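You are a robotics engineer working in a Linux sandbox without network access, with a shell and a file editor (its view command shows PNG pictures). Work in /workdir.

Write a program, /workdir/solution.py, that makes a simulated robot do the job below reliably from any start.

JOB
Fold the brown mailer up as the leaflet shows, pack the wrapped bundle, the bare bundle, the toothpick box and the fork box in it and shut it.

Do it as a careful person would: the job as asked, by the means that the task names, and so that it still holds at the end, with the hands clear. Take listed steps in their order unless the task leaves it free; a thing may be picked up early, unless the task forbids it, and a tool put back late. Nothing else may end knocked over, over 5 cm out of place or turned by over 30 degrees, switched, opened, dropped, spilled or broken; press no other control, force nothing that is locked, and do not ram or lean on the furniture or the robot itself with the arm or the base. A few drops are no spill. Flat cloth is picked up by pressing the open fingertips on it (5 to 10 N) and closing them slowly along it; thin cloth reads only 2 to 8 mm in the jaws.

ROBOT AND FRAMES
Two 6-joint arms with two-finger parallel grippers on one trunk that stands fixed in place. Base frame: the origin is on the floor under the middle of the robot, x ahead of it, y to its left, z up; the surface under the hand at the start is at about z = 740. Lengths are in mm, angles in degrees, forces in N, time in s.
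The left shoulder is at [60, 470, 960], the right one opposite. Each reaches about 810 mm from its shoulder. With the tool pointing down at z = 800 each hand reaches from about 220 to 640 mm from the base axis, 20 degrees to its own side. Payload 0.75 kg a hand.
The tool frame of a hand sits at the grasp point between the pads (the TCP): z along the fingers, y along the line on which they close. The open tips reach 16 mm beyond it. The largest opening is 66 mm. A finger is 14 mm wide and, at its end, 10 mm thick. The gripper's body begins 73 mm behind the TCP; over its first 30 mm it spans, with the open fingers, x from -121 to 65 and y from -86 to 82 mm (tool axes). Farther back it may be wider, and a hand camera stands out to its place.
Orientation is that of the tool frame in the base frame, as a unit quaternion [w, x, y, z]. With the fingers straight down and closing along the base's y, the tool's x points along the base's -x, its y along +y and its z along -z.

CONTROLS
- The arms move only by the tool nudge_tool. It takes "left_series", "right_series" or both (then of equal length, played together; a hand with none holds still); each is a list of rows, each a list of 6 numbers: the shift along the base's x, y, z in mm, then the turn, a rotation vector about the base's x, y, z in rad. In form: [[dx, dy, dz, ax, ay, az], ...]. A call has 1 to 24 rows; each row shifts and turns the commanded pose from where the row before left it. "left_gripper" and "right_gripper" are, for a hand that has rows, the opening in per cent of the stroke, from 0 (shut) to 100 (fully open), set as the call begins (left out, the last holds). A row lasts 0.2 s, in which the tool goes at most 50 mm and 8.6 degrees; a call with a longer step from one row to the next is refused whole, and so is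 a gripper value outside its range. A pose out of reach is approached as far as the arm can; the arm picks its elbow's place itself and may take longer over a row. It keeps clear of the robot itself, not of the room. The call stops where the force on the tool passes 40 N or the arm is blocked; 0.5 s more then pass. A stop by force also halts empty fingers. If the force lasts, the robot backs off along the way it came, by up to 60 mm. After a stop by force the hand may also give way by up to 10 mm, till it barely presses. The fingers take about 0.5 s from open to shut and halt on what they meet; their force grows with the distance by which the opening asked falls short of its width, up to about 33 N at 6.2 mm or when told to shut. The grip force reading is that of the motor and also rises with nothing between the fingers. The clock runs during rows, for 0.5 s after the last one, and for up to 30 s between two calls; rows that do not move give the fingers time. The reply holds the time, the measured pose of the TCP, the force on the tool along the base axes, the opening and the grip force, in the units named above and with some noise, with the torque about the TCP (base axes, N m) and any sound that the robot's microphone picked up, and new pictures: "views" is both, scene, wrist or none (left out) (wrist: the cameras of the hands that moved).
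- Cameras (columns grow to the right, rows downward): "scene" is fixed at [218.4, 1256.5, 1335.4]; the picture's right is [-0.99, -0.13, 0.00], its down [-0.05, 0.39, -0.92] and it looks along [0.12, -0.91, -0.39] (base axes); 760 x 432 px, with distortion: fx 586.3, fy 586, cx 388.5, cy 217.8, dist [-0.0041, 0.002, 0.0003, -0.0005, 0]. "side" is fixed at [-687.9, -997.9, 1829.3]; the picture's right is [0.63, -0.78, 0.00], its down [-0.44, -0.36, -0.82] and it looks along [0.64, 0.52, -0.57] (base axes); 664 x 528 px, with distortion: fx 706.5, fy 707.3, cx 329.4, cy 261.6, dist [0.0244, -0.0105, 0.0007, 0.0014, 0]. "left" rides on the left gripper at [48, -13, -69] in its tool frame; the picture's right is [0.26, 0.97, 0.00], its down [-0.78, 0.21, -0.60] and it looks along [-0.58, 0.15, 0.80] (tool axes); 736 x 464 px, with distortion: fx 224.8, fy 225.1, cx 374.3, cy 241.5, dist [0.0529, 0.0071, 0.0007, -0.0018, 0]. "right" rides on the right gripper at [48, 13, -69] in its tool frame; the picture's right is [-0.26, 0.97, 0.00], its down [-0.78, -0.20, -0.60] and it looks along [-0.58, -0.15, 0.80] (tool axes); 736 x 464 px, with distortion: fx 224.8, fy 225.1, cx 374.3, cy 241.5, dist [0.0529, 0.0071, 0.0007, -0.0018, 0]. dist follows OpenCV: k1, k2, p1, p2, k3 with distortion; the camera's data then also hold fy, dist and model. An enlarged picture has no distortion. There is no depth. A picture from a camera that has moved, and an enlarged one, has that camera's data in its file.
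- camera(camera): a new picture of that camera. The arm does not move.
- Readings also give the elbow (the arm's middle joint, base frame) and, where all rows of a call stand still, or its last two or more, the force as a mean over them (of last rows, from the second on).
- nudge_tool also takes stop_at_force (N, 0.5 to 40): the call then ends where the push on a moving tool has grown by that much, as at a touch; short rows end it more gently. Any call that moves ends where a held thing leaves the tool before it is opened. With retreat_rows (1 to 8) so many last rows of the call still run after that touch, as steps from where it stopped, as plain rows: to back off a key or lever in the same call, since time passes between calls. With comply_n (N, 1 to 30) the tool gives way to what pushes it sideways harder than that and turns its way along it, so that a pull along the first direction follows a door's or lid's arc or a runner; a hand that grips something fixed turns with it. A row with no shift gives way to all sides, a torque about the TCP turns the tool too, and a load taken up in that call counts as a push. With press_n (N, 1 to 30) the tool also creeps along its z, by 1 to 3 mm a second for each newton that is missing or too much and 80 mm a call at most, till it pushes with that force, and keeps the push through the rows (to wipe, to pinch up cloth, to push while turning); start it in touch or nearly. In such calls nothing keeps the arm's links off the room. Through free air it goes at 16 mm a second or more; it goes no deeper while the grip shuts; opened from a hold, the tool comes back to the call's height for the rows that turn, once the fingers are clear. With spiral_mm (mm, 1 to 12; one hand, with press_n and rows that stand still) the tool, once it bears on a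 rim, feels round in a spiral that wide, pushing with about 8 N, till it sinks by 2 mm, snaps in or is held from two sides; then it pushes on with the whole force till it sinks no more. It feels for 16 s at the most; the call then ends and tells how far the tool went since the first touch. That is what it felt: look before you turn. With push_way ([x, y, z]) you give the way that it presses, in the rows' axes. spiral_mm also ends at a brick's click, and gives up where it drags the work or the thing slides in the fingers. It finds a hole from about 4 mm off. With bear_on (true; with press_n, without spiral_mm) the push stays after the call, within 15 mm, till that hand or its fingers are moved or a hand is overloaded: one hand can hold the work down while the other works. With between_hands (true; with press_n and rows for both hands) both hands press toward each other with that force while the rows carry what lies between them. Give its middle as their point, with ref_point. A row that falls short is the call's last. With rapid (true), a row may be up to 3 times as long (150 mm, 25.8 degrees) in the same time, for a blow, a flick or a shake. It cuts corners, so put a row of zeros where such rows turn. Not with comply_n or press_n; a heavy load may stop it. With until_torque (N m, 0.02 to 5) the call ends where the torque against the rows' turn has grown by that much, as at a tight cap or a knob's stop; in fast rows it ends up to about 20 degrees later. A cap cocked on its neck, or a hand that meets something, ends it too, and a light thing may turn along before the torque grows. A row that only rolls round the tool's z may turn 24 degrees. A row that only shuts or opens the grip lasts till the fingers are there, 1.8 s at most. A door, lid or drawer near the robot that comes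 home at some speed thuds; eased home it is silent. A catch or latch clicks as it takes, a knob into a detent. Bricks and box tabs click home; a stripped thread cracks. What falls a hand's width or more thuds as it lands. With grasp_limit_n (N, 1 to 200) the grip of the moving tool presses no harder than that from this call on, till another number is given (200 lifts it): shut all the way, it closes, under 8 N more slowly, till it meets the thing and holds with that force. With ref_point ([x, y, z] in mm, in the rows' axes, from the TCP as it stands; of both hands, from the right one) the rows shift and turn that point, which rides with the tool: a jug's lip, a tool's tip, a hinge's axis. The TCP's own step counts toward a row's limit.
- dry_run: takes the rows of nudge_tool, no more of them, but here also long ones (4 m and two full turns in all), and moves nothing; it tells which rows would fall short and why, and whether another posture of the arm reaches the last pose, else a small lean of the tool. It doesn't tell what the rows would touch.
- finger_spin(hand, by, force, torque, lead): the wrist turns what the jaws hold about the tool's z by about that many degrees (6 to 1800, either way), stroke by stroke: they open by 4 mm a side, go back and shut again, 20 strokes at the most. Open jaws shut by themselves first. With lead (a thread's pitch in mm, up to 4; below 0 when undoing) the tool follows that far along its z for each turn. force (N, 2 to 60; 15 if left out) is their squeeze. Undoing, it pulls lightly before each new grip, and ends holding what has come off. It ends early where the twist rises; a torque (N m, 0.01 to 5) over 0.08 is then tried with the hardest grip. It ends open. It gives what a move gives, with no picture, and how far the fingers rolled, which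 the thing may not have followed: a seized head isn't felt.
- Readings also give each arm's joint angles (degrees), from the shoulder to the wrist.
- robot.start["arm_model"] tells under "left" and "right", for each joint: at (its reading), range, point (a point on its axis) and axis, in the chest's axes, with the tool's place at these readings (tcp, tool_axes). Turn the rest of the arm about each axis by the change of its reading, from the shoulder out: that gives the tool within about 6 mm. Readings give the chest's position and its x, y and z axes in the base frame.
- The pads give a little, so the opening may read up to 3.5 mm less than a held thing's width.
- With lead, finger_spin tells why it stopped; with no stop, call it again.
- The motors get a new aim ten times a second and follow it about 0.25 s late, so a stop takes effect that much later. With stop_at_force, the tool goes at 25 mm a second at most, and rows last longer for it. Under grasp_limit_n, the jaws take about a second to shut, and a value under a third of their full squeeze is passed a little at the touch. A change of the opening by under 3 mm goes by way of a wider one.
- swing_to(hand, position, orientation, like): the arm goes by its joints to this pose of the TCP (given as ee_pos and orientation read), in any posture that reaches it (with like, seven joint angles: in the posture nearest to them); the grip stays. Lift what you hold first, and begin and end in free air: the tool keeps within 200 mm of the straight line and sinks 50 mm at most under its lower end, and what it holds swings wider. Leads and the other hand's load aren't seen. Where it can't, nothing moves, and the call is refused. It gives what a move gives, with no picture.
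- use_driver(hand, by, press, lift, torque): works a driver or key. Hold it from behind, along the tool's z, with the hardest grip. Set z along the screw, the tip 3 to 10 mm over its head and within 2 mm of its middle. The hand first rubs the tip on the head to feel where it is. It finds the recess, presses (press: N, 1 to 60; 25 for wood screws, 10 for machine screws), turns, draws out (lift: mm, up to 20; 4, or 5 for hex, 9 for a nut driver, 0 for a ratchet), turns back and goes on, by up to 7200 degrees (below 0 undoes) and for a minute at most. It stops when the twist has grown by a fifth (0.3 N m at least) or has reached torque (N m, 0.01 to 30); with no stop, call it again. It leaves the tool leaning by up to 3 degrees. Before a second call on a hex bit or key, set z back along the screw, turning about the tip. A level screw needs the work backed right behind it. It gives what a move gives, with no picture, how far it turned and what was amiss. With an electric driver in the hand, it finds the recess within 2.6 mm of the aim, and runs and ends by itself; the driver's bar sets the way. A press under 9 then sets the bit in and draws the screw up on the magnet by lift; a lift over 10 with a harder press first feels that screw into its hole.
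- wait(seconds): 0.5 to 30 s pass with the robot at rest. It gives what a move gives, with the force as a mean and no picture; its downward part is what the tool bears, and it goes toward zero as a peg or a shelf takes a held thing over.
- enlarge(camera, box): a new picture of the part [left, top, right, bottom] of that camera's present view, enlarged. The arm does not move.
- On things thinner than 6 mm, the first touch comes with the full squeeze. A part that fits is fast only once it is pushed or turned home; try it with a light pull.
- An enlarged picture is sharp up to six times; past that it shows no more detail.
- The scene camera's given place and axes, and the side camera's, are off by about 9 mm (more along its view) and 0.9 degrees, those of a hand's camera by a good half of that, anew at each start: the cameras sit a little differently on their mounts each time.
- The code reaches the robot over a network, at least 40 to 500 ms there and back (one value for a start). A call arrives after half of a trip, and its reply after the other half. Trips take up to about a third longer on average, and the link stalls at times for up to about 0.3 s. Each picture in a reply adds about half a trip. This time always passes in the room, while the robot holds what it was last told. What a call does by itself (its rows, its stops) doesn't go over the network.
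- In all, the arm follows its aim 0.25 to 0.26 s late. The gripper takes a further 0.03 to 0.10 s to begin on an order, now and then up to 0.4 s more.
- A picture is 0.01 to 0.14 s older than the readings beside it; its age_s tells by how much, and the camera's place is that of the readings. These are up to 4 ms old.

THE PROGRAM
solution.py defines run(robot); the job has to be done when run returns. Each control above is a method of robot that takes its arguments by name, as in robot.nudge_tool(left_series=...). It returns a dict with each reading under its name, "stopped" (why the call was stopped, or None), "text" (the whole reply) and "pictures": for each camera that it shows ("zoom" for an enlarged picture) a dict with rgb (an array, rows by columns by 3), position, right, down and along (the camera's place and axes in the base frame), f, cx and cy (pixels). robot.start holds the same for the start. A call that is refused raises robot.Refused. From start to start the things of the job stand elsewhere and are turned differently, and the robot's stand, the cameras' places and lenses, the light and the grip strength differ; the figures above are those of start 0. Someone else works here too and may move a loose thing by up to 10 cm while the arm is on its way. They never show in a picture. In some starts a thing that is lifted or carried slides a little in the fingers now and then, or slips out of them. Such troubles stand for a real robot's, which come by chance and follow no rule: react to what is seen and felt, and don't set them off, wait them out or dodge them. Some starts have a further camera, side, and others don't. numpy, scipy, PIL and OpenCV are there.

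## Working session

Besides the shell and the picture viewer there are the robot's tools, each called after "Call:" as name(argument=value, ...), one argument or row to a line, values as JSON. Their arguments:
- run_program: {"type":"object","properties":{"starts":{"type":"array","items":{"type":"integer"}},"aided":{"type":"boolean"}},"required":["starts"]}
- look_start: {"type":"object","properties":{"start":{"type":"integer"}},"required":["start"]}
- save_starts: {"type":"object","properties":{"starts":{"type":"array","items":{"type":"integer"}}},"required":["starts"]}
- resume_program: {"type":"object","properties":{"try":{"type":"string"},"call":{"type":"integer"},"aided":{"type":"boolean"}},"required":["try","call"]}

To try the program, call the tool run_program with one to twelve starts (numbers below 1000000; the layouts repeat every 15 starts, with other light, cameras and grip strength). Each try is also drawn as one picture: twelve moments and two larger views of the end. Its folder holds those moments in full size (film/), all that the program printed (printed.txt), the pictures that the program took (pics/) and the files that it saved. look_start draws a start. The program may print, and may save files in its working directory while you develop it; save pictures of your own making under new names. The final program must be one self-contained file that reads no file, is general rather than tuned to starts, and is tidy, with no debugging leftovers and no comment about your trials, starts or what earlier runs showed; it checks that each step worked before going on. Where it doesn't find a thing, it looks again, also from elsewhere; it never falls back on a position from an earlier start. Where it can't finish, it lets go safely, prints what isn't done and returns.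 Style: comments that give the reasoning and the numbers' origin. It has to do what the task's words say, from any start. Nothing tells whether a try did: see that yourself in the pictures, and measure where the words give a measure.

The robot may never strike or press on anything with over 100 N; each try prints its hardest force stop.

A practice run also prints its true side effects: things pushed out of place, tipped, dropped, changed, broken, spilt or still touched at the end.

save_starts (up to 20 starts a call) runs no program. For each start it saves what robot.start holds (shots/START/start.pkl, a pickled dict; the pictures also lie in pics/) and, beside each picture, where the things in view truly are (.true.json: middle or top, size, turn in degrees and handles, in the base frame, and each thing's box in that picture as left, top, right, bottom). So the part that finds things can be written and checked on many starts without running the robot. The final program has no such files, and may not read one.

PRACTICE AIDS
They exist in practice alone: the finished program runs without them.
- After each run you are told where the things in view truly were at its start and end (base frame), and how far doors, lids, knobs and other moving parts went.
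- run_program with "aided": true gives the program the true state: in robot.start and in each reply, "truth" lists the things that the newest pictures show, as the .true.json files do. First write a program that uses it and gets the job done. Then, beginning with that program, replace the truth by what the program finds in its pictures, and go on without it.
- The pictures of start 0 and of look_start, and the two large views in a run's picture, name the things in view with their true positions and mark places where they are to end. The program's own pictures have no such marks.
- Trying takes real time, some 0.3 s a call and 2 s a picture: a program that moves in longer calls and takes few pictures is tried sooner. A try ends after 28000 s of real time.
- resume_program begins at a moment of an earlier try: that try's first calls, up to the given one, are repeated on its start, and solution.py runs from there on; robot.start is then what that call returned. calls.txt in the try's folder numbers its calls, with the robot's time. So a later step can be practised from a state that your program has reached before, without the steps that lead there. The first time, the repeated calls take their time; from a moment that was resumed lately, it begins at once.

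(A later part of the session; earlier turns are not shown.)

```bash
cd /workdir; sed -n 1,420p solution.py
```

```text
"""Folds the brown mailer, packs the two bundles and the two boxes in it, and shuts it.

The order is the leaflet's: front and back wall, ears, double side walls. The things go in next, while the lid is still
straight and stands clear of the opening. Wings, tuck flap and lid come last.

Three properties of the set-up shape the whole program:
- The arms are soft and their readings are some degrees off. They are calibrated on the flat blank, whose shape is
  known. A force is applied by aiming as far beyond the contact as the joints will give under it.
- A crease is elastic up to about 15 degrees. Bent farther, it springs back to half of the angle, or to 0.6 of it if it
  was held for 10 s. So each panel is overbent and held there.
- The mailer is light and slides, so one hand holds it while the other one folds.

After each step a hinged model of the mailer is fitted to new pictures, and a step that has not worked is repeated.
Units are mm, degrees, N and s. Poses are 4 x 4 matrices in the base frame, unless another frame is named.
"""
from contextlib import suppress
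from functools import partial
from itertools import product

import cv2
import numpy as np
from scipy.optimize import least_squares, minimize
from scipy.spatial.transform import Rotation

HANDS = ("left", "right")
SIDE = {"left": 1.0, "right": -1.0}     # the sign of y on each hand's own side
EX, EY, EZ = np.eye(3)

# From the robot's description.
TABLE = 740.0
OPEN = 66.0                             # the widest opening
TIP = np.array([0.0, 0.0, 16.0])        # the middle between the fingers' ends (tool frame)
PAD_X, PAD_Y = 7.0, 9.5                 # half of a finger's width, and its thickness
# Measured by touch: from this tool z on, a finger is about 10 mm stouter to each side.
LEDGE = -20.5


class Trouble(Exception):
    """A step cannot be done."""


class Halt(Trouble):
    """A move was stopped, or a check during a step failed."""


def other(hand):
    return HANDS[1 - HANDS.index(hand)]


# ---------------------------------------------------------------------------
# Geometry
# ---------------------------------------------------------------------------
def unit(v):
    v = np.asarray(v, float)
    return v / np.linalg.norm(v)


def expm(vector):
    return cv2.Rodrigues(np.asarray(vector, float))[0]


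def logm(R):
    return Rotation.from_matrix(R).as_rotvec()


def rot(axis, degrees):
    return expm(unit(axis) * np.radians(degrees))


def pose(R=np.eye(3), p=(0, 0, 0)):
    T = np.eye(4)
    T[:3, :3], T[:3, 3] = R, p
    return T


def inv(T):
    return pose(T[:3, :3].T, -T[:3, :3].T @ T[:3, 3])


def apply(T, points):
    return np.asarray(points, float) @ T[:3, :3].T + T[:3, 3]


def raised(T, mm):
    return pose(p=mm * EZ) @ T


def tip_of(T):
    return apply(T, TIP)


def yaw_of(T):
    return np.degrees(np.arctan2(T[1, 0], T[0, 0]))


def on_table(x, y, yaw):
    return pose(rot(EZ, yaw), (x, y, TABLE))


def turn_about(point, axis, degrees):
    R = rot(axis, degrees)
    return pose(R, point - R @ point)


def blend(A, B, s):
    """The pose a share s of the way from A to B."""
    R = expm(s * logm(B[:3, :3] @ A[:3, :3].T)) @ A[:3, :3]
    return pose(R, (1 - s) * A[:3, 3] + s * B[:3, 3])


def twist(x):
    """The pose of a small shift (mm) and turn (rad)."""
    return pose(expm(x[3:6]), x[:3])


def untwist(T):
    return np.concatenate([T[:3, 3], logm(T[:3, :3])])


def spread(mm, degrees):
    """Six standard deviations, for a shift and a turn."""
    return np.concatenate([np.broadcast_to(mm, 3), np.radians(np.broadcast_to(degrees, 3))])


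def steps(first, last, size):
    """Even steps of at most this size that lead from first to last."""
    return np.linspace(first, last, max(1, int(np.ceil(abs(last - first) / size))) + 1)[1:]


def hand_pose(place, along, across, point=TIP):
    """The TCP pose with the tool's `point` at `place`, the fingers pointing `along`, the camera toward `across`."""
    z = unit(along)
    x = unit(across - z * np.dot(across, z))
    R = np.column_stack([x, np.cross(z, x), z])
    return pose(R, place - R @ point)


def read_pose(reply, hand):
    w, x, y, z = reply[hand + "_orientation"]
    return pose(Rotation.from_quat([x, y, z, w]).as_matrix(), reply[hand + "_ee_pos"])


class Chain:
    """An arm's kinematics, with the lengths of robot.start["arm_model"]. Of the model's seven joints the third never
    moves and is left out. The right arm reads as the mirror image of the left one."""

    def __init__(self, start, hand):
        model = start["arm_model"][hand]
        points = np.array(model["point"])
        self.side = SIDE[hand]
        self.shoulder = points[1] + np.round(start["chest position"], -1)
        self.upper = np.linalg.norm(points[3] - points[1])
        self.fore = np.linalg.norm(points[5] - points[3])
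        self.hand = np.linalg.norm(model["tcp"] - points[5])
        elbow = points[3] - points[1]
        self.crank = np.degrees(np.arctan2(np.hypot(*elbow[:2]), elbow[2])) - model["at"][1]
        self.range = np.delete(np.array(model["range"]), 2, 0)

    def frames(self, q):
        """The tool's pose, and each joint's axis and a point on it."""
        s = self.side
        R1 = rot(EZ, -s * q[0])
        elbow = self.shoulder + R1 @ rot(EY, q[1] + self.crank) @ EZ * self.upper
        R3 = R1 @ rot(EY, q[1] + q[2])
        wrist = elbow + R3[:, 2] * self.fore
        R4 = R3 @ rot(EZ, -s * q[3])
        R5 = R4 @ rot(EY, q[4])
        R6 = R5 @ rot(EZ, -s * q[5])
        axes = np.array([-s * EZ, R1[:, 1], R1[:, 1], -s * R3[:, 2], R4[:, 1], -s * R5[:, 2]])
        points = np.array([self.shoulder, self.shoulder, elbow, wrist, wrist, wrist])
        return pose(R6, wrist + R6[:, 2] * self.hand), axes, points

    def forward(self, q):
        return self.frames(q)[0]

    def place_wrist(self, wrist):
        """The first three joints, elbow up, for a place of the wrist."""
        w = wrist - self.shoulder
        d = min(np.linalg.norm(w), self.upper + self.fore - 0.5)
        lean = np.arctan2(np.hypot(w[0], w[1]), w[2])
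        a = np.arccos((self.upper ** 2 + d * d - self.fore ** 2) / (2 * self.upper * d))
        b = np.arccos((self.fore ** 2 + d * d - self.upper ** 2) / (2 * self.fore * d))
        q1 = np.degrees(lean - a) - self.crank
        return -self.side * np.degrees(np.arctan2(w[1], w[0])), q1, np.degrees(lean + b) - q1

    def inverse(self, T, flipped=False):
        """The joints for a pose. All planned poses bend the wrist the same way, so that it never has to flip."""
        s = self.side
        q0, q1, q2 = self.place_wrist(T[:3, 3] - T[:3, 2] * self.hand)
        M = (rot(EZ, -s * q0) @ rot(EY, q1 + q2)).T @ T[:3, :3]
        roll = -s * np.degrees(np.arctan2(M[1, 2], M[0, 2]))
        bend = np.degrees(np.arccos(np.clip(M[2, 2], -1, 1)))
        spin = -s * np.degrees(np.arctan2(M[2, 1], -M[2, 0]))
        wrist = (roll + 180, -bend, spin + 180) if flipped else (roll, bend, spin)
        return (np.array([q0, q1, q2, *wrist]) + 180) % 360 - 180

    def between(self, a, b, s):
        """The joints a share s of the way from a to b: the tips go straight and the wrist's joints turn evenly."""
        q = a + s * (b - a)
        tip = (1 - s) * tip_of(self.forward(a)) + s * tip_of(self.forward(b))
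        for _ in range(8):
            T, axes, points = self.frames(q)
            miss = tip - tip_of(T)
            if np.linalg.norm(miss) < 0.05:
                break
            J = np.radians(np.cross(axes[:3], tip_of(T) - points[:3])).T
            q[:3] += np.linalg.solve(J.T @ J + 0.05 * np.eye(3), J.T @ miss)
        return q

    def length(self, a, b):
        """The size of a move in mm, by its fastest sixth. A degree of the tool counts as 5 mm, much as in a row's
        limits, and a degree of a joint as 3 mm."""
        poses = [self.forward(self.between(a, b, s)) for s in np.linspace(0, 1, 7)]
        change = np.array([untwist(inv(A) @ B) for A, B in zip(poses, poses[1:])])
        return max(6 * np.linalg.norm(change[:, :3], axis=1).max(),
                   30 * np.degrees(np.linalg.norm(change[:, 3:], axis=1).max()), 3 * np.abs(b - a).max())

    def margin(self, T):
        """How far a pose is inside the arm's limits: the least of the joints' room in degrees and the reach in mm."""
        q = self.inverse(T)
        reach = self.upper + self.fore - np.linalg.norm(T[:3, 3] - T[:3, 2] * self.hand - self.shoulder)
        return min(reach, (q - self.range[:, 0]).min(), (self.range[:, 1] - q).min())


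# ---------------------------------------------------------------------------
# The mailer. Its frame has the origin under the middle of the floor panel, X toward the lid, Y to the left and Z up.
# A crease's angle is 0 when flat and 90 when shut. All sizes are measured on rectified pictures of the flat blank.
# ---------------------------------------------------------------------------
CARD = 3.0                                              # its thickness
HALF_DEPTH, HALF_LENGTH, WALL = 55.5, 137.2, 56.8       # the floor and a wall's height, between the creases
# Where the other creases and edges lie on the flat blank. A side flap is an outer wall, a top and an inner wall.
FRONT_END, LID_X, TUCK_X, TUCK_END = -112.0, 112.3, 220.4, 272.0
EAR_Y, WING_Y, WING_END = 133.8, 126.2, 174.0
TOP_Y, INNER_Y, INNER_END = 194.4, 201.0, 255.0
TAB = 3.0                                               # how far the two tabs stand out from an inner wall's edge


def both_halves(points):
    return points + [(x, -y) for x, y in points[::-1]]


def die_cut():
    """For each panel: its parent, a point on its crease, the way from the crease into it, and its outline."""
    ear = [(58.0, EAR_Y), (58.0, 180.5), (61.5, 184.5), (94.0, 184.5), (109.0, 160.0), (110.5, EAR_Y)]
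    wing = [(113.5, WING_Y), (115.5, 134.0), (121.5, 144.0), (131.0, 154.0), (144.5, 164.0), (161.0, WING_END),
            (197.0, WING_END), (213.0, WING_Y)]
    panels = {
        "floor": (None, None, None, both_halves([(-HALF_DEPTH, HALF_LENGTH), (HALF_DEPTH, HALF_LENGTH)])),
        "front": ("floor", (-HALF_DEPTH, 0), (-1, 0), both_halves(
            [(-101.0, 0.1), (-104.0, 8.0), (FRONT_END, 11.0), (FRONT_END, EAR_Y), (-HALF_DEPTH, EAR_Y)])),
        "back": ("floor", (HALF_DEPTH, 0), (1, 0), both_halves([(HALF_DEPTH, EAR_Y), (LID_X, EAR_Y)])),
        "lid": ("back", (LID_X, 0), (1, 0), both_halves([(LID_X, WING_Y), (TUCK_X, WING_Y)])),
        "tuck": ("lid", (TUCK_X, 0), (1, 0), both_halves(
            [(TUCK_X, 122.5), (251.0, 122.0), (261.5, 119.0), (269.0, 111.5), (TUCK_END, 101.0)])),
    }

    def strip(half, first, last):
        return [(-half, first), (-half, last), (half, last), (half, first)]
    for hand, s in SIDE.items():
        for name, parent, y, outline in (
                ("front ear", "front", EAR_Y, [(-x, y) for x, y in ear]),
                ("back ear", "back", EAR_Y, ear),
                ("wing", "lid", WING_Y, wing),
                ("outer", "floor", HALF_LENGTH, strip(56.3, HALF_LENGTH, TOP_Y)),
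                ("top", hand + " outer", TOP_Y, strip(52.5, TOP_Y, INNER_Y)),
                ("inner", hand + " top", INNER_Y,
                 [(-52.5, INNER_Y), (-50.8, INNER_END), (50.8, INNER_END), (52.5, INNER_Y)])):
            panels[f"{hand} {name}"] = (parent, (0, s * y), (0, s), [(a, s * b) for a, b in outline])
    return panels


PANELS = die_cut()
NAMES = list(PANELS)
HINGES = NAMES[1:]
MAP_ORIGIN, MAP_SCALE = np.array([-130.0, -280.0]), 2


def panel_map():
    """The flat blank as a raster of panel numbers (-1: no card)."""
    raster = np.full((560 * MAP_SCALE, 420 * MAP_SCALE), -1, np.int16)
    for k, name in enumerate(NAMES):
        corners = (np.array(PANELS[name][3]) - MAP_ORIGIN) * MAP_SCALE
        cv2.fillPoly(raster, [np.round(corners).astype(np.int32)], k)
    return raster


PANEL_MAP = panel_map()


def panel_at(flat):
    cell = np.round(np.clip((flat[..., :2] - MAP_ORIGIN) * MAP_SCALE, 0, np.array(PANEL_MAP.shape[::-1]) - 1))
    cell = cell.astype(int)
    return PANEL_MAP[cell[..., 1], cell[..., 0]]


def panel_poses(frame, angles):
    """For each panel the pose that takes its flat coordinates (z = 0 in mid-card) to the base frame."""
    poses = {"floor": frame @ pose(p=(0, 0, CARD / 2))}
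    for name in HINGES:
        parent, point, way, _ = PANELS[name]
        poses[name] = poses[parent] @ turn_about(np.append(point, 0.0), np.cross(np.append(way, 0), EZ),
                                                 angles.get(name, 0.0))
    return poses


def tilted(frame, degrees):
    """The floor's frame when it is raised about the back crease."""
    return frame @ turn_about(np.array([HALF_DEPTH, 0, CARD / 2]), EY, degrees)


def edge_samples(spacing=7.0):
    """Points along every panel's rim, as rows of panel number, flat place and outward normal."""
    rows = []
    for k, name in enumerate(NAMES):
        corners = np.array(PANELS[name][3], float)
        for a, b in zip(corners, np.roll(corners, -1, 0)):
            length = np.linalg.norm(b - a)
            if length < 6:
                continue
            normal = np.array([b[1] - a[1], a[0] - b[0]]) / length
            if panel_at((a + b) / 2 + 1.5 * normal) == k:
                normal = -normal
            count = max(1, int(length / spacing))
            rows += [[k, *(a + s * (b - a)), *normal] for s in (np.arange(count) + 0.5) / count]
    return np.array(rows)


RIM = edge_samples()


# ---------------------------------------------------------------------------
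# Pictures
# ---------------------------------------------------------------------------
class View:
    """One picture, made free of distortion, with its camera's pose (x right, y down, z along).

    Colour is kept as "warm" (red over blue) and "green" (green over the other two). These are logarithms, in which
    shade drops out and a camera's colour cast is a plain offset: the tint, which is that of the bare table.
    """

    def __init__(self, picture):
        rgb = np.ascontiguousarray(picture["rgb"], np.uint8)
        self.K = np.array([[picture["f"], 0, picture["cx"]],
                           [0, picture.get("fy", picture["f"]), picture["cy"]], [0, 0, 1]])
        if picture.get("dist") is not None:
            rgb = cv2.undistort(rgb, self.K, np.array(picture["dist"], float))
        axes = np.array([picture["right"], picture["down"], picture["along"]], float).T
        self.given = pose(Rotation.from_matrix(axes).as_matrix(), picture["position"])
        self.pose, self.tint = self.given, np.zeros(2)      # till they are calibrated
        self.rgb = rgb
        self.size = np.array(rgb.shape[1::-1])
        # The blur and the 6 tame the grain in the dark.
        red, green, blue = np.moveaxis(np.log(cv2.GaussianBlur(rgb.astype(np.float32), (0, 0), 0.7) + 6), 2, 0)
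        # In a bright picture red runs out first. It is restored as for table and card, whose "green" is about 0.04.
        self.clipped = (red > np.log(250 + 6)).astype(np.float32)
        red = red + self.clipped * np.clip(2 * (green - 0.04) - blue - red, 0, 0.25)
        self.light = (red + green + blue) / 3
        self.warm = red - blue
        self.green = green - (red + blue) / 2
        # The lit table sets the scale. What has under a third of its brightness is the black robot or deep shadow.
        self.bright = np.percentile(self.light, 90)
        self.dark = self.bright - 1.15

    def project(self, points, camera=None):
        """The points' pixels and depths."""
        c = apply(inv(self.pose if camera is None else camera), points)
        depth = np.maximum(c[..., 2:], 1.0)
        return c[..., :2] / depth * self.K[[0, 1], [0, 1]] + self.K[:2, 2], c[..., 2]

    def rays(self, pixels):
        xy = (np.asarray(pixels, float) - self.K[:2, 2]) / self.K[[0, 1], [0, 1]]
        return np.concatenate([xy, np.ones_like(xy[..., :1])], -1) @ self.pose[:3, :3].T

    def inside(self, pixels, border=0):
        return ((pixels >= border) & (pixels <= self.size - 1 - border)).all(-1)


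def sample(image, pixels):
    pixels = np.asarray(pixels, np.float32)
    if not pixels.size:
        return np.zeros(pixels.shape[:-1], image.dtype)
    flat = pixels.reshape(-1, pixels.shape[-2], 2)
    values = cv2.remap(image, flat[..., 0], flat[..., 1], cv2.INTER_LINEAR, borderMode=cv2.BORDER_REPLICATE)
    return values.reshape(pixels.shape[:-1])


def level_grid(corner, cell, columns, rows, z):
    """Points on a level, for looking at a picture as if from straight above."""
    x, y = corner[0] + cell * np.arange(columns), corner[1] + cell * np.arange(rows)
    return np.stack(np.meshgrid(x, y, [z]), -1)[:, :, 0]


def peak(score, curve):
    """Per row: where the score is highest, refined by a parabola through the curve, and that score."""
    best = np.clip(score.argmax(1), 1, score.shape[1] - 2)
    rows = np.arange(len(best))
    a, b, c = curve[rows, best - 1], curve[rows, best], curve[rows, best + 1]
    return best + np.clip(0.5 * (a - c) / np.minimum(a - 2 * b + c, -1e-6), -1, 1), score[rows, best]


CARD_TINT = np.array([0.32, 0.035])     # how much warmer and greener than the table the card measures, in any light


def table_tint(view):
    """The bare table's colour in a picture of the flat blank; nothing large there is cooler. Where the table is
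    overexposed, its colour is told from the darker card."""
    pixels, depth = view.project(level_grid((270, -450), 8.0, 47, 119, TABLE).reshape(-1, 3))
    pixels = pixels[view.inside(pixels) & (depth > 20)]
    pixels = pixels[sample(view.light, pixels) > view.dark + 0.3]
    if len(pixels) < 50:
        raise Trouble("a picture does not show the table")
    chroma = np.column_stack([sample(view.warm, pixels), sample(view.green, pixels)])
    excess = chroma[:, 0] - np.percentile(chroma[:, 0], 15)
    table, card = excess < 0.18, excess > 0.28
    if sample(view.clipped, pixels[table]).mean() > 0.3 and card.mean() > 0.1:
        return np.median(chroma[card], 0) - CARD_TINT
    return np.median(chroma[table], 0)


# ---------------------------------------------------------------------------
```

```bash
cd /workdir; sed -n 1075,1480p solution.py
```

```text
STATIONS = (((-30, 170, 190), (0, 0, -1), (-1, 0.6, 0)), ((-70, 140, 120), (0.35, -0.2, -1), (-1, 0.1, 0)),
            ((10, 200, 120), (0, -0.5, -1), (-0.2, 1, 0)), ((-70, 200, 90), (0.1, -0.4, -1), (-0.8, 0.8, 0)),
            ((-40, 130, 110), (-0.1, 0, -1), (-1, -0.3, 0)), LOOKOUTS[0])


class Cell(Rig):
    """The arms together with what is known of the cameras and the mailer."""

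    def __init__(self, robot):
        super().__init__(robot)
        self.frame = None                        # the mailer's pose on the table
        self.angles = dict.fromkeys(HINGES + ["rock"], 0.0)
        self.scene_start = View(robot.start["pictures"]["scene"])
        self.scene = self.scene_start.given      # the scene camera's true pose, once it is calibrated

    def at(self, hand, place, along=(0, 0, -1), across=(-1, 0, 0), point=TIP):
        """A hand's pose, given in the mailer's frame as for the left hand and mirrored for the right one."""
        mirror = np.array([1, SIDE[hand], 1])
        return self.frame @ hand_pose(mirror * place, mirror * along, mirror * across, mirror * point)

    def on(self, hand, panel, angles, place, along, across, frame=None):
        """The same in the flat coordinates of a panel, with the creases at these angles."""
        mirror = np.array([1, SIDE[hand], 1])
        poses = panel_poses(self.frame if frame is None else frame, {**self.angles, **angles})
        return poses[panel] @ hand_pose(mirror * place, mirror * along, mirror * across)

    def shifted(self, T, *shift):
        """A pose shifted along the mailer's axes."""
        return pose(p=self.frame[:3, :3] @ shift) @ T

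    def local(self, point):
        return apply(inv(self.frame), point)

    def parked(self, hand, like=None):
        """Upright beside the mailer, where the hand has room to roll; rolled as it is for the pose `like`."""
        arm = self.arms[hand]
        T = self.at(hand, PARK)
        # Wherever the mailer lies, the hand stays clear of the robot's stand and well within its reach.
        T[:2, 3] = np.clip(T[:2, 3] * (1, SIDE[hand]), (290, 200), (400, 400)) * (1, SIDE[hand])
        q, w = arm.chain.inverse(T), arm.chain.inverse(arm.goal if like is None else like)
        q[5] = np.clip(w[5] + w[3] * np.cos(np.radians(w[4])), -170, 170)
        return arm.chain.forward(q)

    def park(self, *hands):
        self.move({hand: self.parked(hand) for hand in hands}, speed=170, free=hands)

    def travel(self, goals, opening=0.0):
        """Takes hands to new poses by way of their parking places, and does the rolling there."""
        self.move({hand: [self.parked(hand), self.parked(hand, T), T] for hand, T in goals.items()}, speed=170,
                  grip=dict.fromkeys(goals, opening), free=goals)

    def withdraw(self):
        """Lets go and takes both hands out of the work: back along the fingers, up, outward and then to the side.
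        The lower hand goes last, as it may be holding the mailer down against a sprung flap."""
        for hand in sorted(HANDS, key=lambda hand: -tip_of(self.arms[hand].pose)[2]):
            arm = self.arms[hand]
            for _ in range(3):
                try:
                    grip = {hand: min(arm.opening + 10, OPEN)} if arm.opening > 1 else None
                    self.move({hand: arm.goal}, grip=grip, pause=3)
                    ways = (self.back_off(hand, 45), raised(arm.goal, 30))
                    back = next((T for T in ways if arm.chain.margin(T) >= 0), arm.goal)
                    _, y, z = self.local(tip_of(back))
                    up = raised(back, max(0, 100 - z))
                    out = self.shifted(up, 0, SIDE[hand] * max(0, 230 - SIDE[hand] * y), 0)
                    self.move({hand: [T for T in (back, up, out) if arm.chain.margin(T) >= 0]}, speed=70)
                    self.park(hand)
                    break
                except Trouble:
                    continue

    def hand_view(self, hand):
        view = View(self.robot.camera(camera=hand)["pictures"][hand])
        view.pose, view.tint = self.arms[hand].pose @ self.arms[hand].mount, self.arms[hand].tint
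        return view

    def scene_view(self):
        """The mailer's part of the scene camera's picture, enlarged: 640 mm take in the flat blank however it lies."""
        whole = self.scene_start
        middle, depth = whole.project(apply(self.frame, (50, 0, 50)), self.scene)
        half = whole.size / whole.size[0] * 320 / depth * whole.K[0, 0]
        middle = np.clip(middle, half, whole.size - half)
        box = [int(edge) for edge in (*(middle - half), *(middle + half))]
        view = View(self.robot.enlarge(camera="scene", box=box)["pictures"]["zoom"])
        view.pose, view.tint = self.scene @ inv(whole.given) @ view.given, table_tint(whole)
        return view

    def look(self, hands, expected=None, mishaps=(), tolerance=0.09):
        """Measures the mailer from where these hands are and with the scene camera, and tells whether it was made out.
        `expected` holds the angles that the last step should have left, `mishaps` those that it may have left.
        A true shape misfits by up to 0.06; a look from close by, with the hands in the way, needs more tolerance."""
        views = [self.hand_view(hand) for hand in hands] + [self.scene_view()]
        likely = [expected, {}, *mishaps] if expected else [{}]
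        states = [(self.frame, {**self.angles, **angles}) for angles in likely]
        loose = [name for name in expected or () if name != "rock"]
        state, misfit = find_mailer(views, states, loose)
        if misfit < tolerance:
            self.frame, self.angles = state
        return misfit < tolerance

    def shows(self, hand, angles):
        """Whether the pictures fit these angles better than those last measured."""
        shape = Silhouette([self.hand_view(hand), self.scene_view()], self.frame)
        return shape.score((self.frame, {**self.angles, **angles})) > shape.score((self.frame, self.angles))

    def inspect(self, expected=None, mishaps=()):
        for lookout in LOOKOUTS:
            self.travel({hand: self.at(hand, *lookout) for hand in HANDS}, OPEN)
            if self.look(HANDS, expected, mishaps):
                return
        raise Trouble("the mailer is not as expected, and its shape cannot be made out")

    def attempt(self, action):
        """Does a step. If that breaks off, the hands are taken out so that the mailer can be looked at."""
        try:
            action()
        except Trouble as trouble:
            print("A step broke off:", trouble)
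            self.withdraw()

    def until(self, done, action, expected=None, mishaps=(), tries=3):
        """Repeats a step, with a look after each try, till it has worked."""
        for _ in range(tries):
            if done():
                return
            self.attempt(action)
            self.inspect(expected, mishaps)
        if not done():
            raise Trouble(f"a step has not worked in {tries} tries")

    def slide(self, target):
        """Clamps the mailer between the hands with 5 N and slides it. The flat blank is taken by its back ears' edges,
        with the fingers bearing on the table so that they cannot ride over them; the box by its side walls."""
        flat = self.angles["back"] < 45
        x, y, z, lean, down = (78, 184.5, -1, -0.1, 3) if flat else (0, 141, 24, 0.7, 0)
        edge, level = TIP - PAD_Y * EY, dict.fromkeys(HANDS, z)

        def clamp(gap, up=0.0, squeeze=0.0):
            return {hand: (self.at(hand, (x, y + gap, level[hand] + up), (0, -lean, -1), -EX, edge),
                           -SIDE[hand] * squeeze * self.frame[:3, 1] - down * (up == 0) * EZ) for hand in HANDS}

        def through(stages, speed):
            self.move({hand: [stage[hand] for stage in stages] for hand in HANDS}, speed=speed)
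        self.travel({hand: T for hand, (T, _) in clamp(14, 25).items()})
        # A push of over 7 N gets past the joints' friction, so the readings then tell where the table is.
        self.move({hand: (T, 2.5 * push) for hand, (T, push) in clamp(12).items()}, speed=25)
        if flat:
            for hand, arm in self.arms.items():
                level[hand] = np.clip(apply(arm.pose, TIP - SIDE[hand] * PAD_Y * EY)[2] - TABLE, -6, 3)
        through([clamp(12), clamp(0, 0, 5)], 20)
        start, stages = self.frame, []
        for s in steps(0, 1, 0.2):
            self.frame = blend(start, target, s)
            stages.append(clamp(0, 0, 5))
        through(stages, 30)
        through([clamp(0), clamp(10, 2), clamp(14, 25)], 50)

    def lies_at(self, target, mm, degrees):
        off = inv(target) @ self.frame
        return np.linalg.norm(off[:2, 3]) < mm and abs(yaw_of(off)) < degrees

    def line_up(self, target):
        self.until(partial(self.lies_at, target, 8, 2.5), partial(self.slide, target))

    def survey(self):
        """Calibrates both arms and the scene camera on the blank. Tells whether all pictures agree."""
        sightings, views = [], {hand: [] for hand in HANDS}
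        for station in STATIONS:
            self.move({hand: self.at(hand, *station) for hand in HANDS}, free=HANDS, pause=1)
            for hand in HANDS:
                views[hand].append(self.hand_view(hand))
                seen = sight_blank(views[hand][-1])
                if seen:
                    sightings.append((hand, self.arms[hand].joints, *seen))
        mounts = {hand: fit_mount(views[hand], self.arms[hand].given_mount) for hand in HANDS}
        if not all(mounts[hand] and sum(sighting[0] == hand for sighting in sightings) >= 3 for hand in HANDS):
            return False
        self.frame, misses = calibrate(self.arms, sightings, mounts, self.frame)
        for _ in range(2):
            view = self.scene_view()
            seen = sight_blank(view)
            if seen:
                self.scene = self.frame @ seen[0] @ inv(view.given) @ self.scene_start.given
                return np.median(misses) < 5
            self.park(*HANDS)
        return False

    def find(self):
        """Finds the flat blank, by either hand's camera or the scene camera, and surveys it."""
        views = [View(self.robot.start["pictures"][camera]) for camera in (*HANDS, "scene")]
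        for height in (240, 200, 280):
            frame, agreement = max(map(find_blank, views), key=lambda found: found[1] > 0.5)
            if agreement > 0.3:
                self.frame = frame
                if self.survey():
                    return
            self.move({hand: hand_pose((330, SIDE[hand] * 150, TABLE + height), -EZ, -EX) for hand in HANDS},
                      free=HANDS)
            views = [self.hand_view(hand) for hand in HANDS[::-1]]
        raise Trouble("the flat mailer cannot be made out")


# ---------------------------------------------------------------------------
# Front and back wall
# ---------------------------------------------------------------------------
FACE = np.array([PAD_X, 0, TIP[2]])     # the shut fingers' end, at its edge on the camera's side
UPRIGHT = 68.0                          # a wall or ear that rests at this angle is pulled upright by the later folds
STRIDE = 46.0                           # the opening at which 5.3 degrees of roll put the fingers' ends 6 mm apart
# By the arms' kinematics, all poses at the box are in reach and clear of the robot's stand when it stands here.
WORK_X, WORK_Y, WORK_YAW = 361.0, 35.0, 4.0


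class Walls(Cell):
    def hold_down(self, hand, T, force=15.0):
        """Sets the shut fingers on the card at the pose T and presses. With the friction of fingers (0.5) and table
        (0.35), 15 N hold the mailer against twice the push that a crease needs."""
        self.move({hand: raised(T, 25)}, grip={hand: 0}, free=[hand])
        self.move({hand: [T, (T, -force * EZ)]}, speed=30)

    def pinch(self, hand):
        """Shuts the jaws on card, on which they read 1.6 to 3.6 mm."""
        self.set_grip(hand, 0)
        if not 0.8 < self.arms[hand].opening < 8:
            raise Halt("the jaws missed the card")

    def lift_edge(self, hand, crease, radius, rest, top, push):
        """Raises a panel by its cut edge from the angle `rest` to `top`, while the other hand holds the mailer.
        `crease` lies on the table with x from that edge to the crease. Returns a function for more moves on that arc.

        No finger gets under card that lies flat. So one of the spread fingers butts the edge and takes it 10 mm up by
        friction; the hand rolls till the other finger's end is 6 mm below the card, and that one takes over as a ramp.
        """
        holder, way = other(hand), crease[:3, 0]
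        held, press = self.arms[holder].goal, self.arms[holder].push
        half, level, low = STRIDE / 2 + PAD_Y, 0.0, np.degrees(10 / radius)

        def finger(angle, lean, roll=0.0, yaw=0.0, corner=0, up=6.0, gap=0.0):
            """The edge meets the fingers `up` from their ends: both of them, or the outer corner (1, -1) of one."""
            R = rot(EZ, -yaw) @ rot(EY, -lean) @ rot(EX, roll) @ np.diag([1.0, -1, -1])
            x, z = radius * np.cos(np.radians(angle)), radius * np.sin(np.radians(angle))
            return crease @ pose(R, (-x - gap, corner * half, z + level) - R @ (FACE - corner * half * EY - up * EZ))

        def first(angle, gap=0.0, roll=-2):
            return finger(angle, -5, roll, 3, 1, 0, gap)

        def bear(poses, forces, rise, speed):
            """The holding hand pushes back, so that the soft arms do not carry the mailer off."""
            forces = np.broadcast_to(forces, len(poses))
            self.move({hand: [(T, force * way + rise * EZ) for T, force in zip(poses, forces)],
                       holder: [(held, press - 0.6 * force * way) for force in forces]}, speed=speed)

        def arc(angles, forces, rise=1.0):
            bear([finger(a, min(a - 1, 24), up=np.interp(a, (22, 45), (6, 8))) for a in angles], forces, rise, 40)

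        def ahead():
            """Without card to bear on, each newton of the push carries the fingers about 2.5 mm on."""
            return (tip_of(self.arms[hand].pose) - tip_of(self.arms[hand].goal)) @ way

        def walk():
            """Feels for the table and the edge, and hands the edge from one finger to the other."""
            nonlocal level, radius
            self.move({hand: first(low, 9)}, speed=60, grip={hand: STRIDE}, free=[hand])
            self.move({hand: [first(0, 7), (first(0, 7), -7 * EZ)]}, speed=20)
            level = np.clip(apply(self.arms[hand].pose, FACE - half * EY)[2] - TABLE, -6, 4)
            self.move({hand: [(first(0, 7), -2 * EZ), (first(0), -2 * EZ)]}, speed=15)
            bear([first(0)], push, -1, 10)
            if ahead() > 1.5 * push:
                return False
            radius -= np.clip(ahead(), -3, 3)
            bear([first(0.9 * low), first(low, roll=5.3), finger(low, -5, 5.3, 0, 1, 0), finger(low, -5, 5.3, -3, -1)],
                 push, 0, 20)
            bear([finger(1.2 * low, 0, 0, -3, -1), finger(1.6 * low, 4)], push, 0.5, 40)
            return ahead() < 1.5 * push
        if rest > 6:    # the edge stands over 10 mm high already
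            self.move({hand: finger(rest, min(rest - 1, 24), gap=14)}, speed=60, grip={hand: STRIDE}, free=[hand])
            bear([finger(rest, min(rest - 1, 24))], push / 2, 0, 15)
        else:
            for _ in range(4):
                if walk():
                    break
                bear([finger(2 * low, 0), finger(2 * low, 0, gap=14)], 0, 0, 40)
            else:
                raise Halt("an edge keeps slipping off the fingers")
        angles = steps(max(rest, 1.6 * low), top, 5)
        arc(angles, np.interp(angles, (10, 30), (0.7 * push, push - 3)))
        return arc

    def berth(self):
        """Where the flat blank is worked on: the left hand just reaches its back wall, and the robot's stand leaves
        the right one room at its front edge. Sideways it moves 10 mm at most, for the things that lie beside it."""
        y = self.frame[1, 3]
        return on_table(383, y + np.clip(30 - y, -10, 10), 0)

    def raise_front_edge(self):
        """With the back wall held down, floor and front wall rise as one about the back crease. From 66 degrees they
        spring back to about 35, which leaves the front wall in the air for the jaws."""
        hold = self.at("left", (103, 45, CARD), (0, -0.15, -1))
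        self.travel({"left": raised(hold, 70), "right": self.at("right", (-125, 110, 110), across=EX)})
        self.hold_down("left", hold)
        self.angles["rock"] = rest = self.angles["back"]
        if rest > 28:
            return
        self.move({"right": self.at("right", (-130, 0, 50 + 2 * rest), across=EX)})
        arc = self.lift_edge("right", self.frame @ pose(p=HALF_DEPTH * EX), HALF_DEPTH - FRONT_END, rest, 66, 6)
        self.wait(20)
        arc(steps(66, 34, 5), 1, 0)
        self.move({"right": self.shifted(self.arms["right"].goal, -22, 0, -5)}, speed=25)

    def fold_front_wall(self):
        """Pinches the raised front wall, lays the floor back on the table, draws the mailer to where it is finished
        and overbends the wall to 131 degrees, the most that the hand's body allows. The hand keeps hold of it."""
        def grip(angle, frame, x=-86.0):
            return self.on("right", "front", {"front": angle}, (x, 95, 0), (1, -0.22, 0), EY, frame)

        def slanted(tilt, x):
            """In line with the wall the hand would hit the stand, so the wide jaws come on 22 degrees steeper."""
            floor = tilted(self.frame, tilt)
            front = panel_poses(floor, self.angles)["front"]
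            slant = turn_about(np.array([-99.0, 0, 0]), EY, max(0, 22 - rest))
            return front @ slant @ inv(front) @ grip(rest, floor, x)

        def bend(grips, down):
            self.move({"right": [(T, -down * EZ) for T in grips]}, speed=50)
        rest, tilt = self.angles["front"], max(self.angles["rock"], 35)
        self.move({"right": slanted(tilt, -132)}, grip={"right": 60}, free=["right"])
        if not self.look(["right"], {"rock": tilt, "back": tilt}, tolerance=0.15) or self.angles["rock"] < 26:
            raise Halt("the front edge has not stayed up")
        flat, rest, tilt = self.frame, self.angles["front"], self.angles["rock"]
        home, first = on_table(WORK_X, flat[1, 3], WORK_YAW), max(rest, 40)
        self.move({"right": [slanted(tilt, -128), slanted(tilt, -86)]}, speed=60)
        self.pinch("right")
        self.move({"left": [self.arms["left"].goal, self.back_off("left", 50), self.at("left", (0, 230, 170))]})
        bend([grip(a, tilted(flat, tilt)) for a in steps(max(rest, 22), first, 8)], 0)
        bend([grip(first + s * (80 - first), tilted(flat, tilt * (1 - s))) for s in steps(0, 1, 0.2)], 4)
        bend([grip(80 + 25 * s, blend(flat, home, s)) for s in steps(0, 1, 0.2)], 3)
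        self.frame = home
        self.angles.update(rock=0.0, front=80.0)
        bend([grip(a, home) for a in steps(105, 131, 6)], 6)
        self.wait(40)
        bend([grip(a, home) for a in steps(131, 80, 8)], 0)

    def fold_back_wall(self):
        """Back wall, lid and tuck flap still stand out as one straight board. The left hand pinches it from the side
        and swings it over to 133 degrees, the most that the robot's body allows; it comes to rest at about 80."""
        def grip(angle, y=102.0, roll=0.0):
            return self.on("left", "tuck", {"back": angle}, (242, y, 0), -EY, (1, 0, -roll))

        def swing(first, last, share=1.0):
            """The crease pushes the floor forward with about 2.5 N. Just past upright, the table's friction holds that
            if the hand bears down with 5 N, and 20 N would kink the board; the push lies half way between. It is taken
            up on the move, while the joints' friction is known, and eased as the board leans over."""
            angles = steps(first, last, 6)
            downs = share * np.interp(angles, (54, 84, 110, 133), (0, 12, 12, 8))
            self.move({"left": [(grip(a), -down * EZ) for a, down in zip(angles, downs)]}, speed=60)
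        # A little high and rolled, the hand keeps its body 10 mm above the things on the table.
        back = self.angles["back"]
        self.move({"left": [grip(back + 25, 200), grip(back + 4, 150, 0.12)]}, grip={"left": 60}, free=["left"])
        if not self.look(["left"], {"back": back, "front": 80.0}, tolerance=0.15) or self.angles["back"] < 20:
            raise Halt("the lid is not where it can be gripped")
        rest = self.angles["back"] + 6
        self.move({"left": [grip(rest - 2, 145, 0.12), grip(rest - 2, roll=0.12), grip(rest)]}, speed=60)
        self.pinch("left")
        # The right hand holds the floor till the board is past upright, and then has to make room for it.
        self.set_grip("right", 24)
        self.move({"right": self.back_off("right", 55)})
        self.move({"right": self.at("right", (-12, 40, 85), (0.25, 0, -1), EX)}, grip={"right": 0})
        self.hold_down("right", self.at("right", (-12, 25, CARD), (0.25, 0, -1), EX))
        swing(rest, 97)
        self.move({"right": self.arms["right"].goal}, speed=60)
        self.move({"right": [self.back_off("right", 70), self.parked("right")]})
        self.angles["back"] = 77.0
        swing(97, 133)
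        self.wait(40)
        swing(133, 80, 0.4)
        self.move({"left": grip(80)})
        self.set_grip("left", 50)
        self.move({"left": self.back_off("left", 60)})
        self.move({"left": self.shifted(self.arms["left"].goal, -100, 60, 0)})

    def fold_long_walls(self):
        """Goes on from whatever state the two walls are in."""
        if self.angles["front"] < UPRIGHT or self.angles["rock"] > 4:
            if self.angles["front"] < 20 and self.angles["back"] < 45 and not self.lies_at(self.berth(), 20, 6):
                self.line_up(self.berth())
            self.raise_front_edge()
            self.fold_front_wall()
        else:
            hold = self.at("right", (22, 25, CARD), (0, -0.2, -1), EX)
            self.travel({"right": raised(hold, 130), "left": self.at("left", (0, 230, 170))})
            self.hold_down("right", hold)
        self.fold_back_wall()

    def stand(self, *names):
        return min(self.angles[name] for name in names) > UPRIGHT

    def make_long_walls(self):
        self.line_up(self.berth())
        # What is left if the step breaks off: the edge raised, the front wall half done, nothing, the back half done.
        mishaps = [{"front": front, "back": back, "rock": rock}
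                   for front, back, rock in ((1, 32, 32), (66, 30, 30), (1, 1, 0), (77, 45, 0))]
        self.until(partial(self.stand, "front", "back"), self.fold_long_walls,
                   {"front": 77.0, "back": 77.0, "rock": 0.0}, mishaps)


# ---------------------------------------------------------------------------
# Ears and side walls
```

```bash
cd /workdir; grep -n -i -E "open\(|pickle|np\.load|imread|imwrite|\.save|truth|trial|start [0-9]|earlier run|debug|TODO|print\(" solution.py; awk 'length>120' solution.py | wc -l; python3 -m pyflakes solution.py 2>&1 | head
```

```text
1192:            print("A step broke off:", trouble)
1772:            print(f"Carrying the {thing.name} broke off:", trouble)
2038:            print("Done:", left.pop(0)[0])
2040:        print("Stopped:", error)
2041:        print("Not done:", ", ".join(name for name, _ in left))
0
python3.13: No module named pyflakes
```

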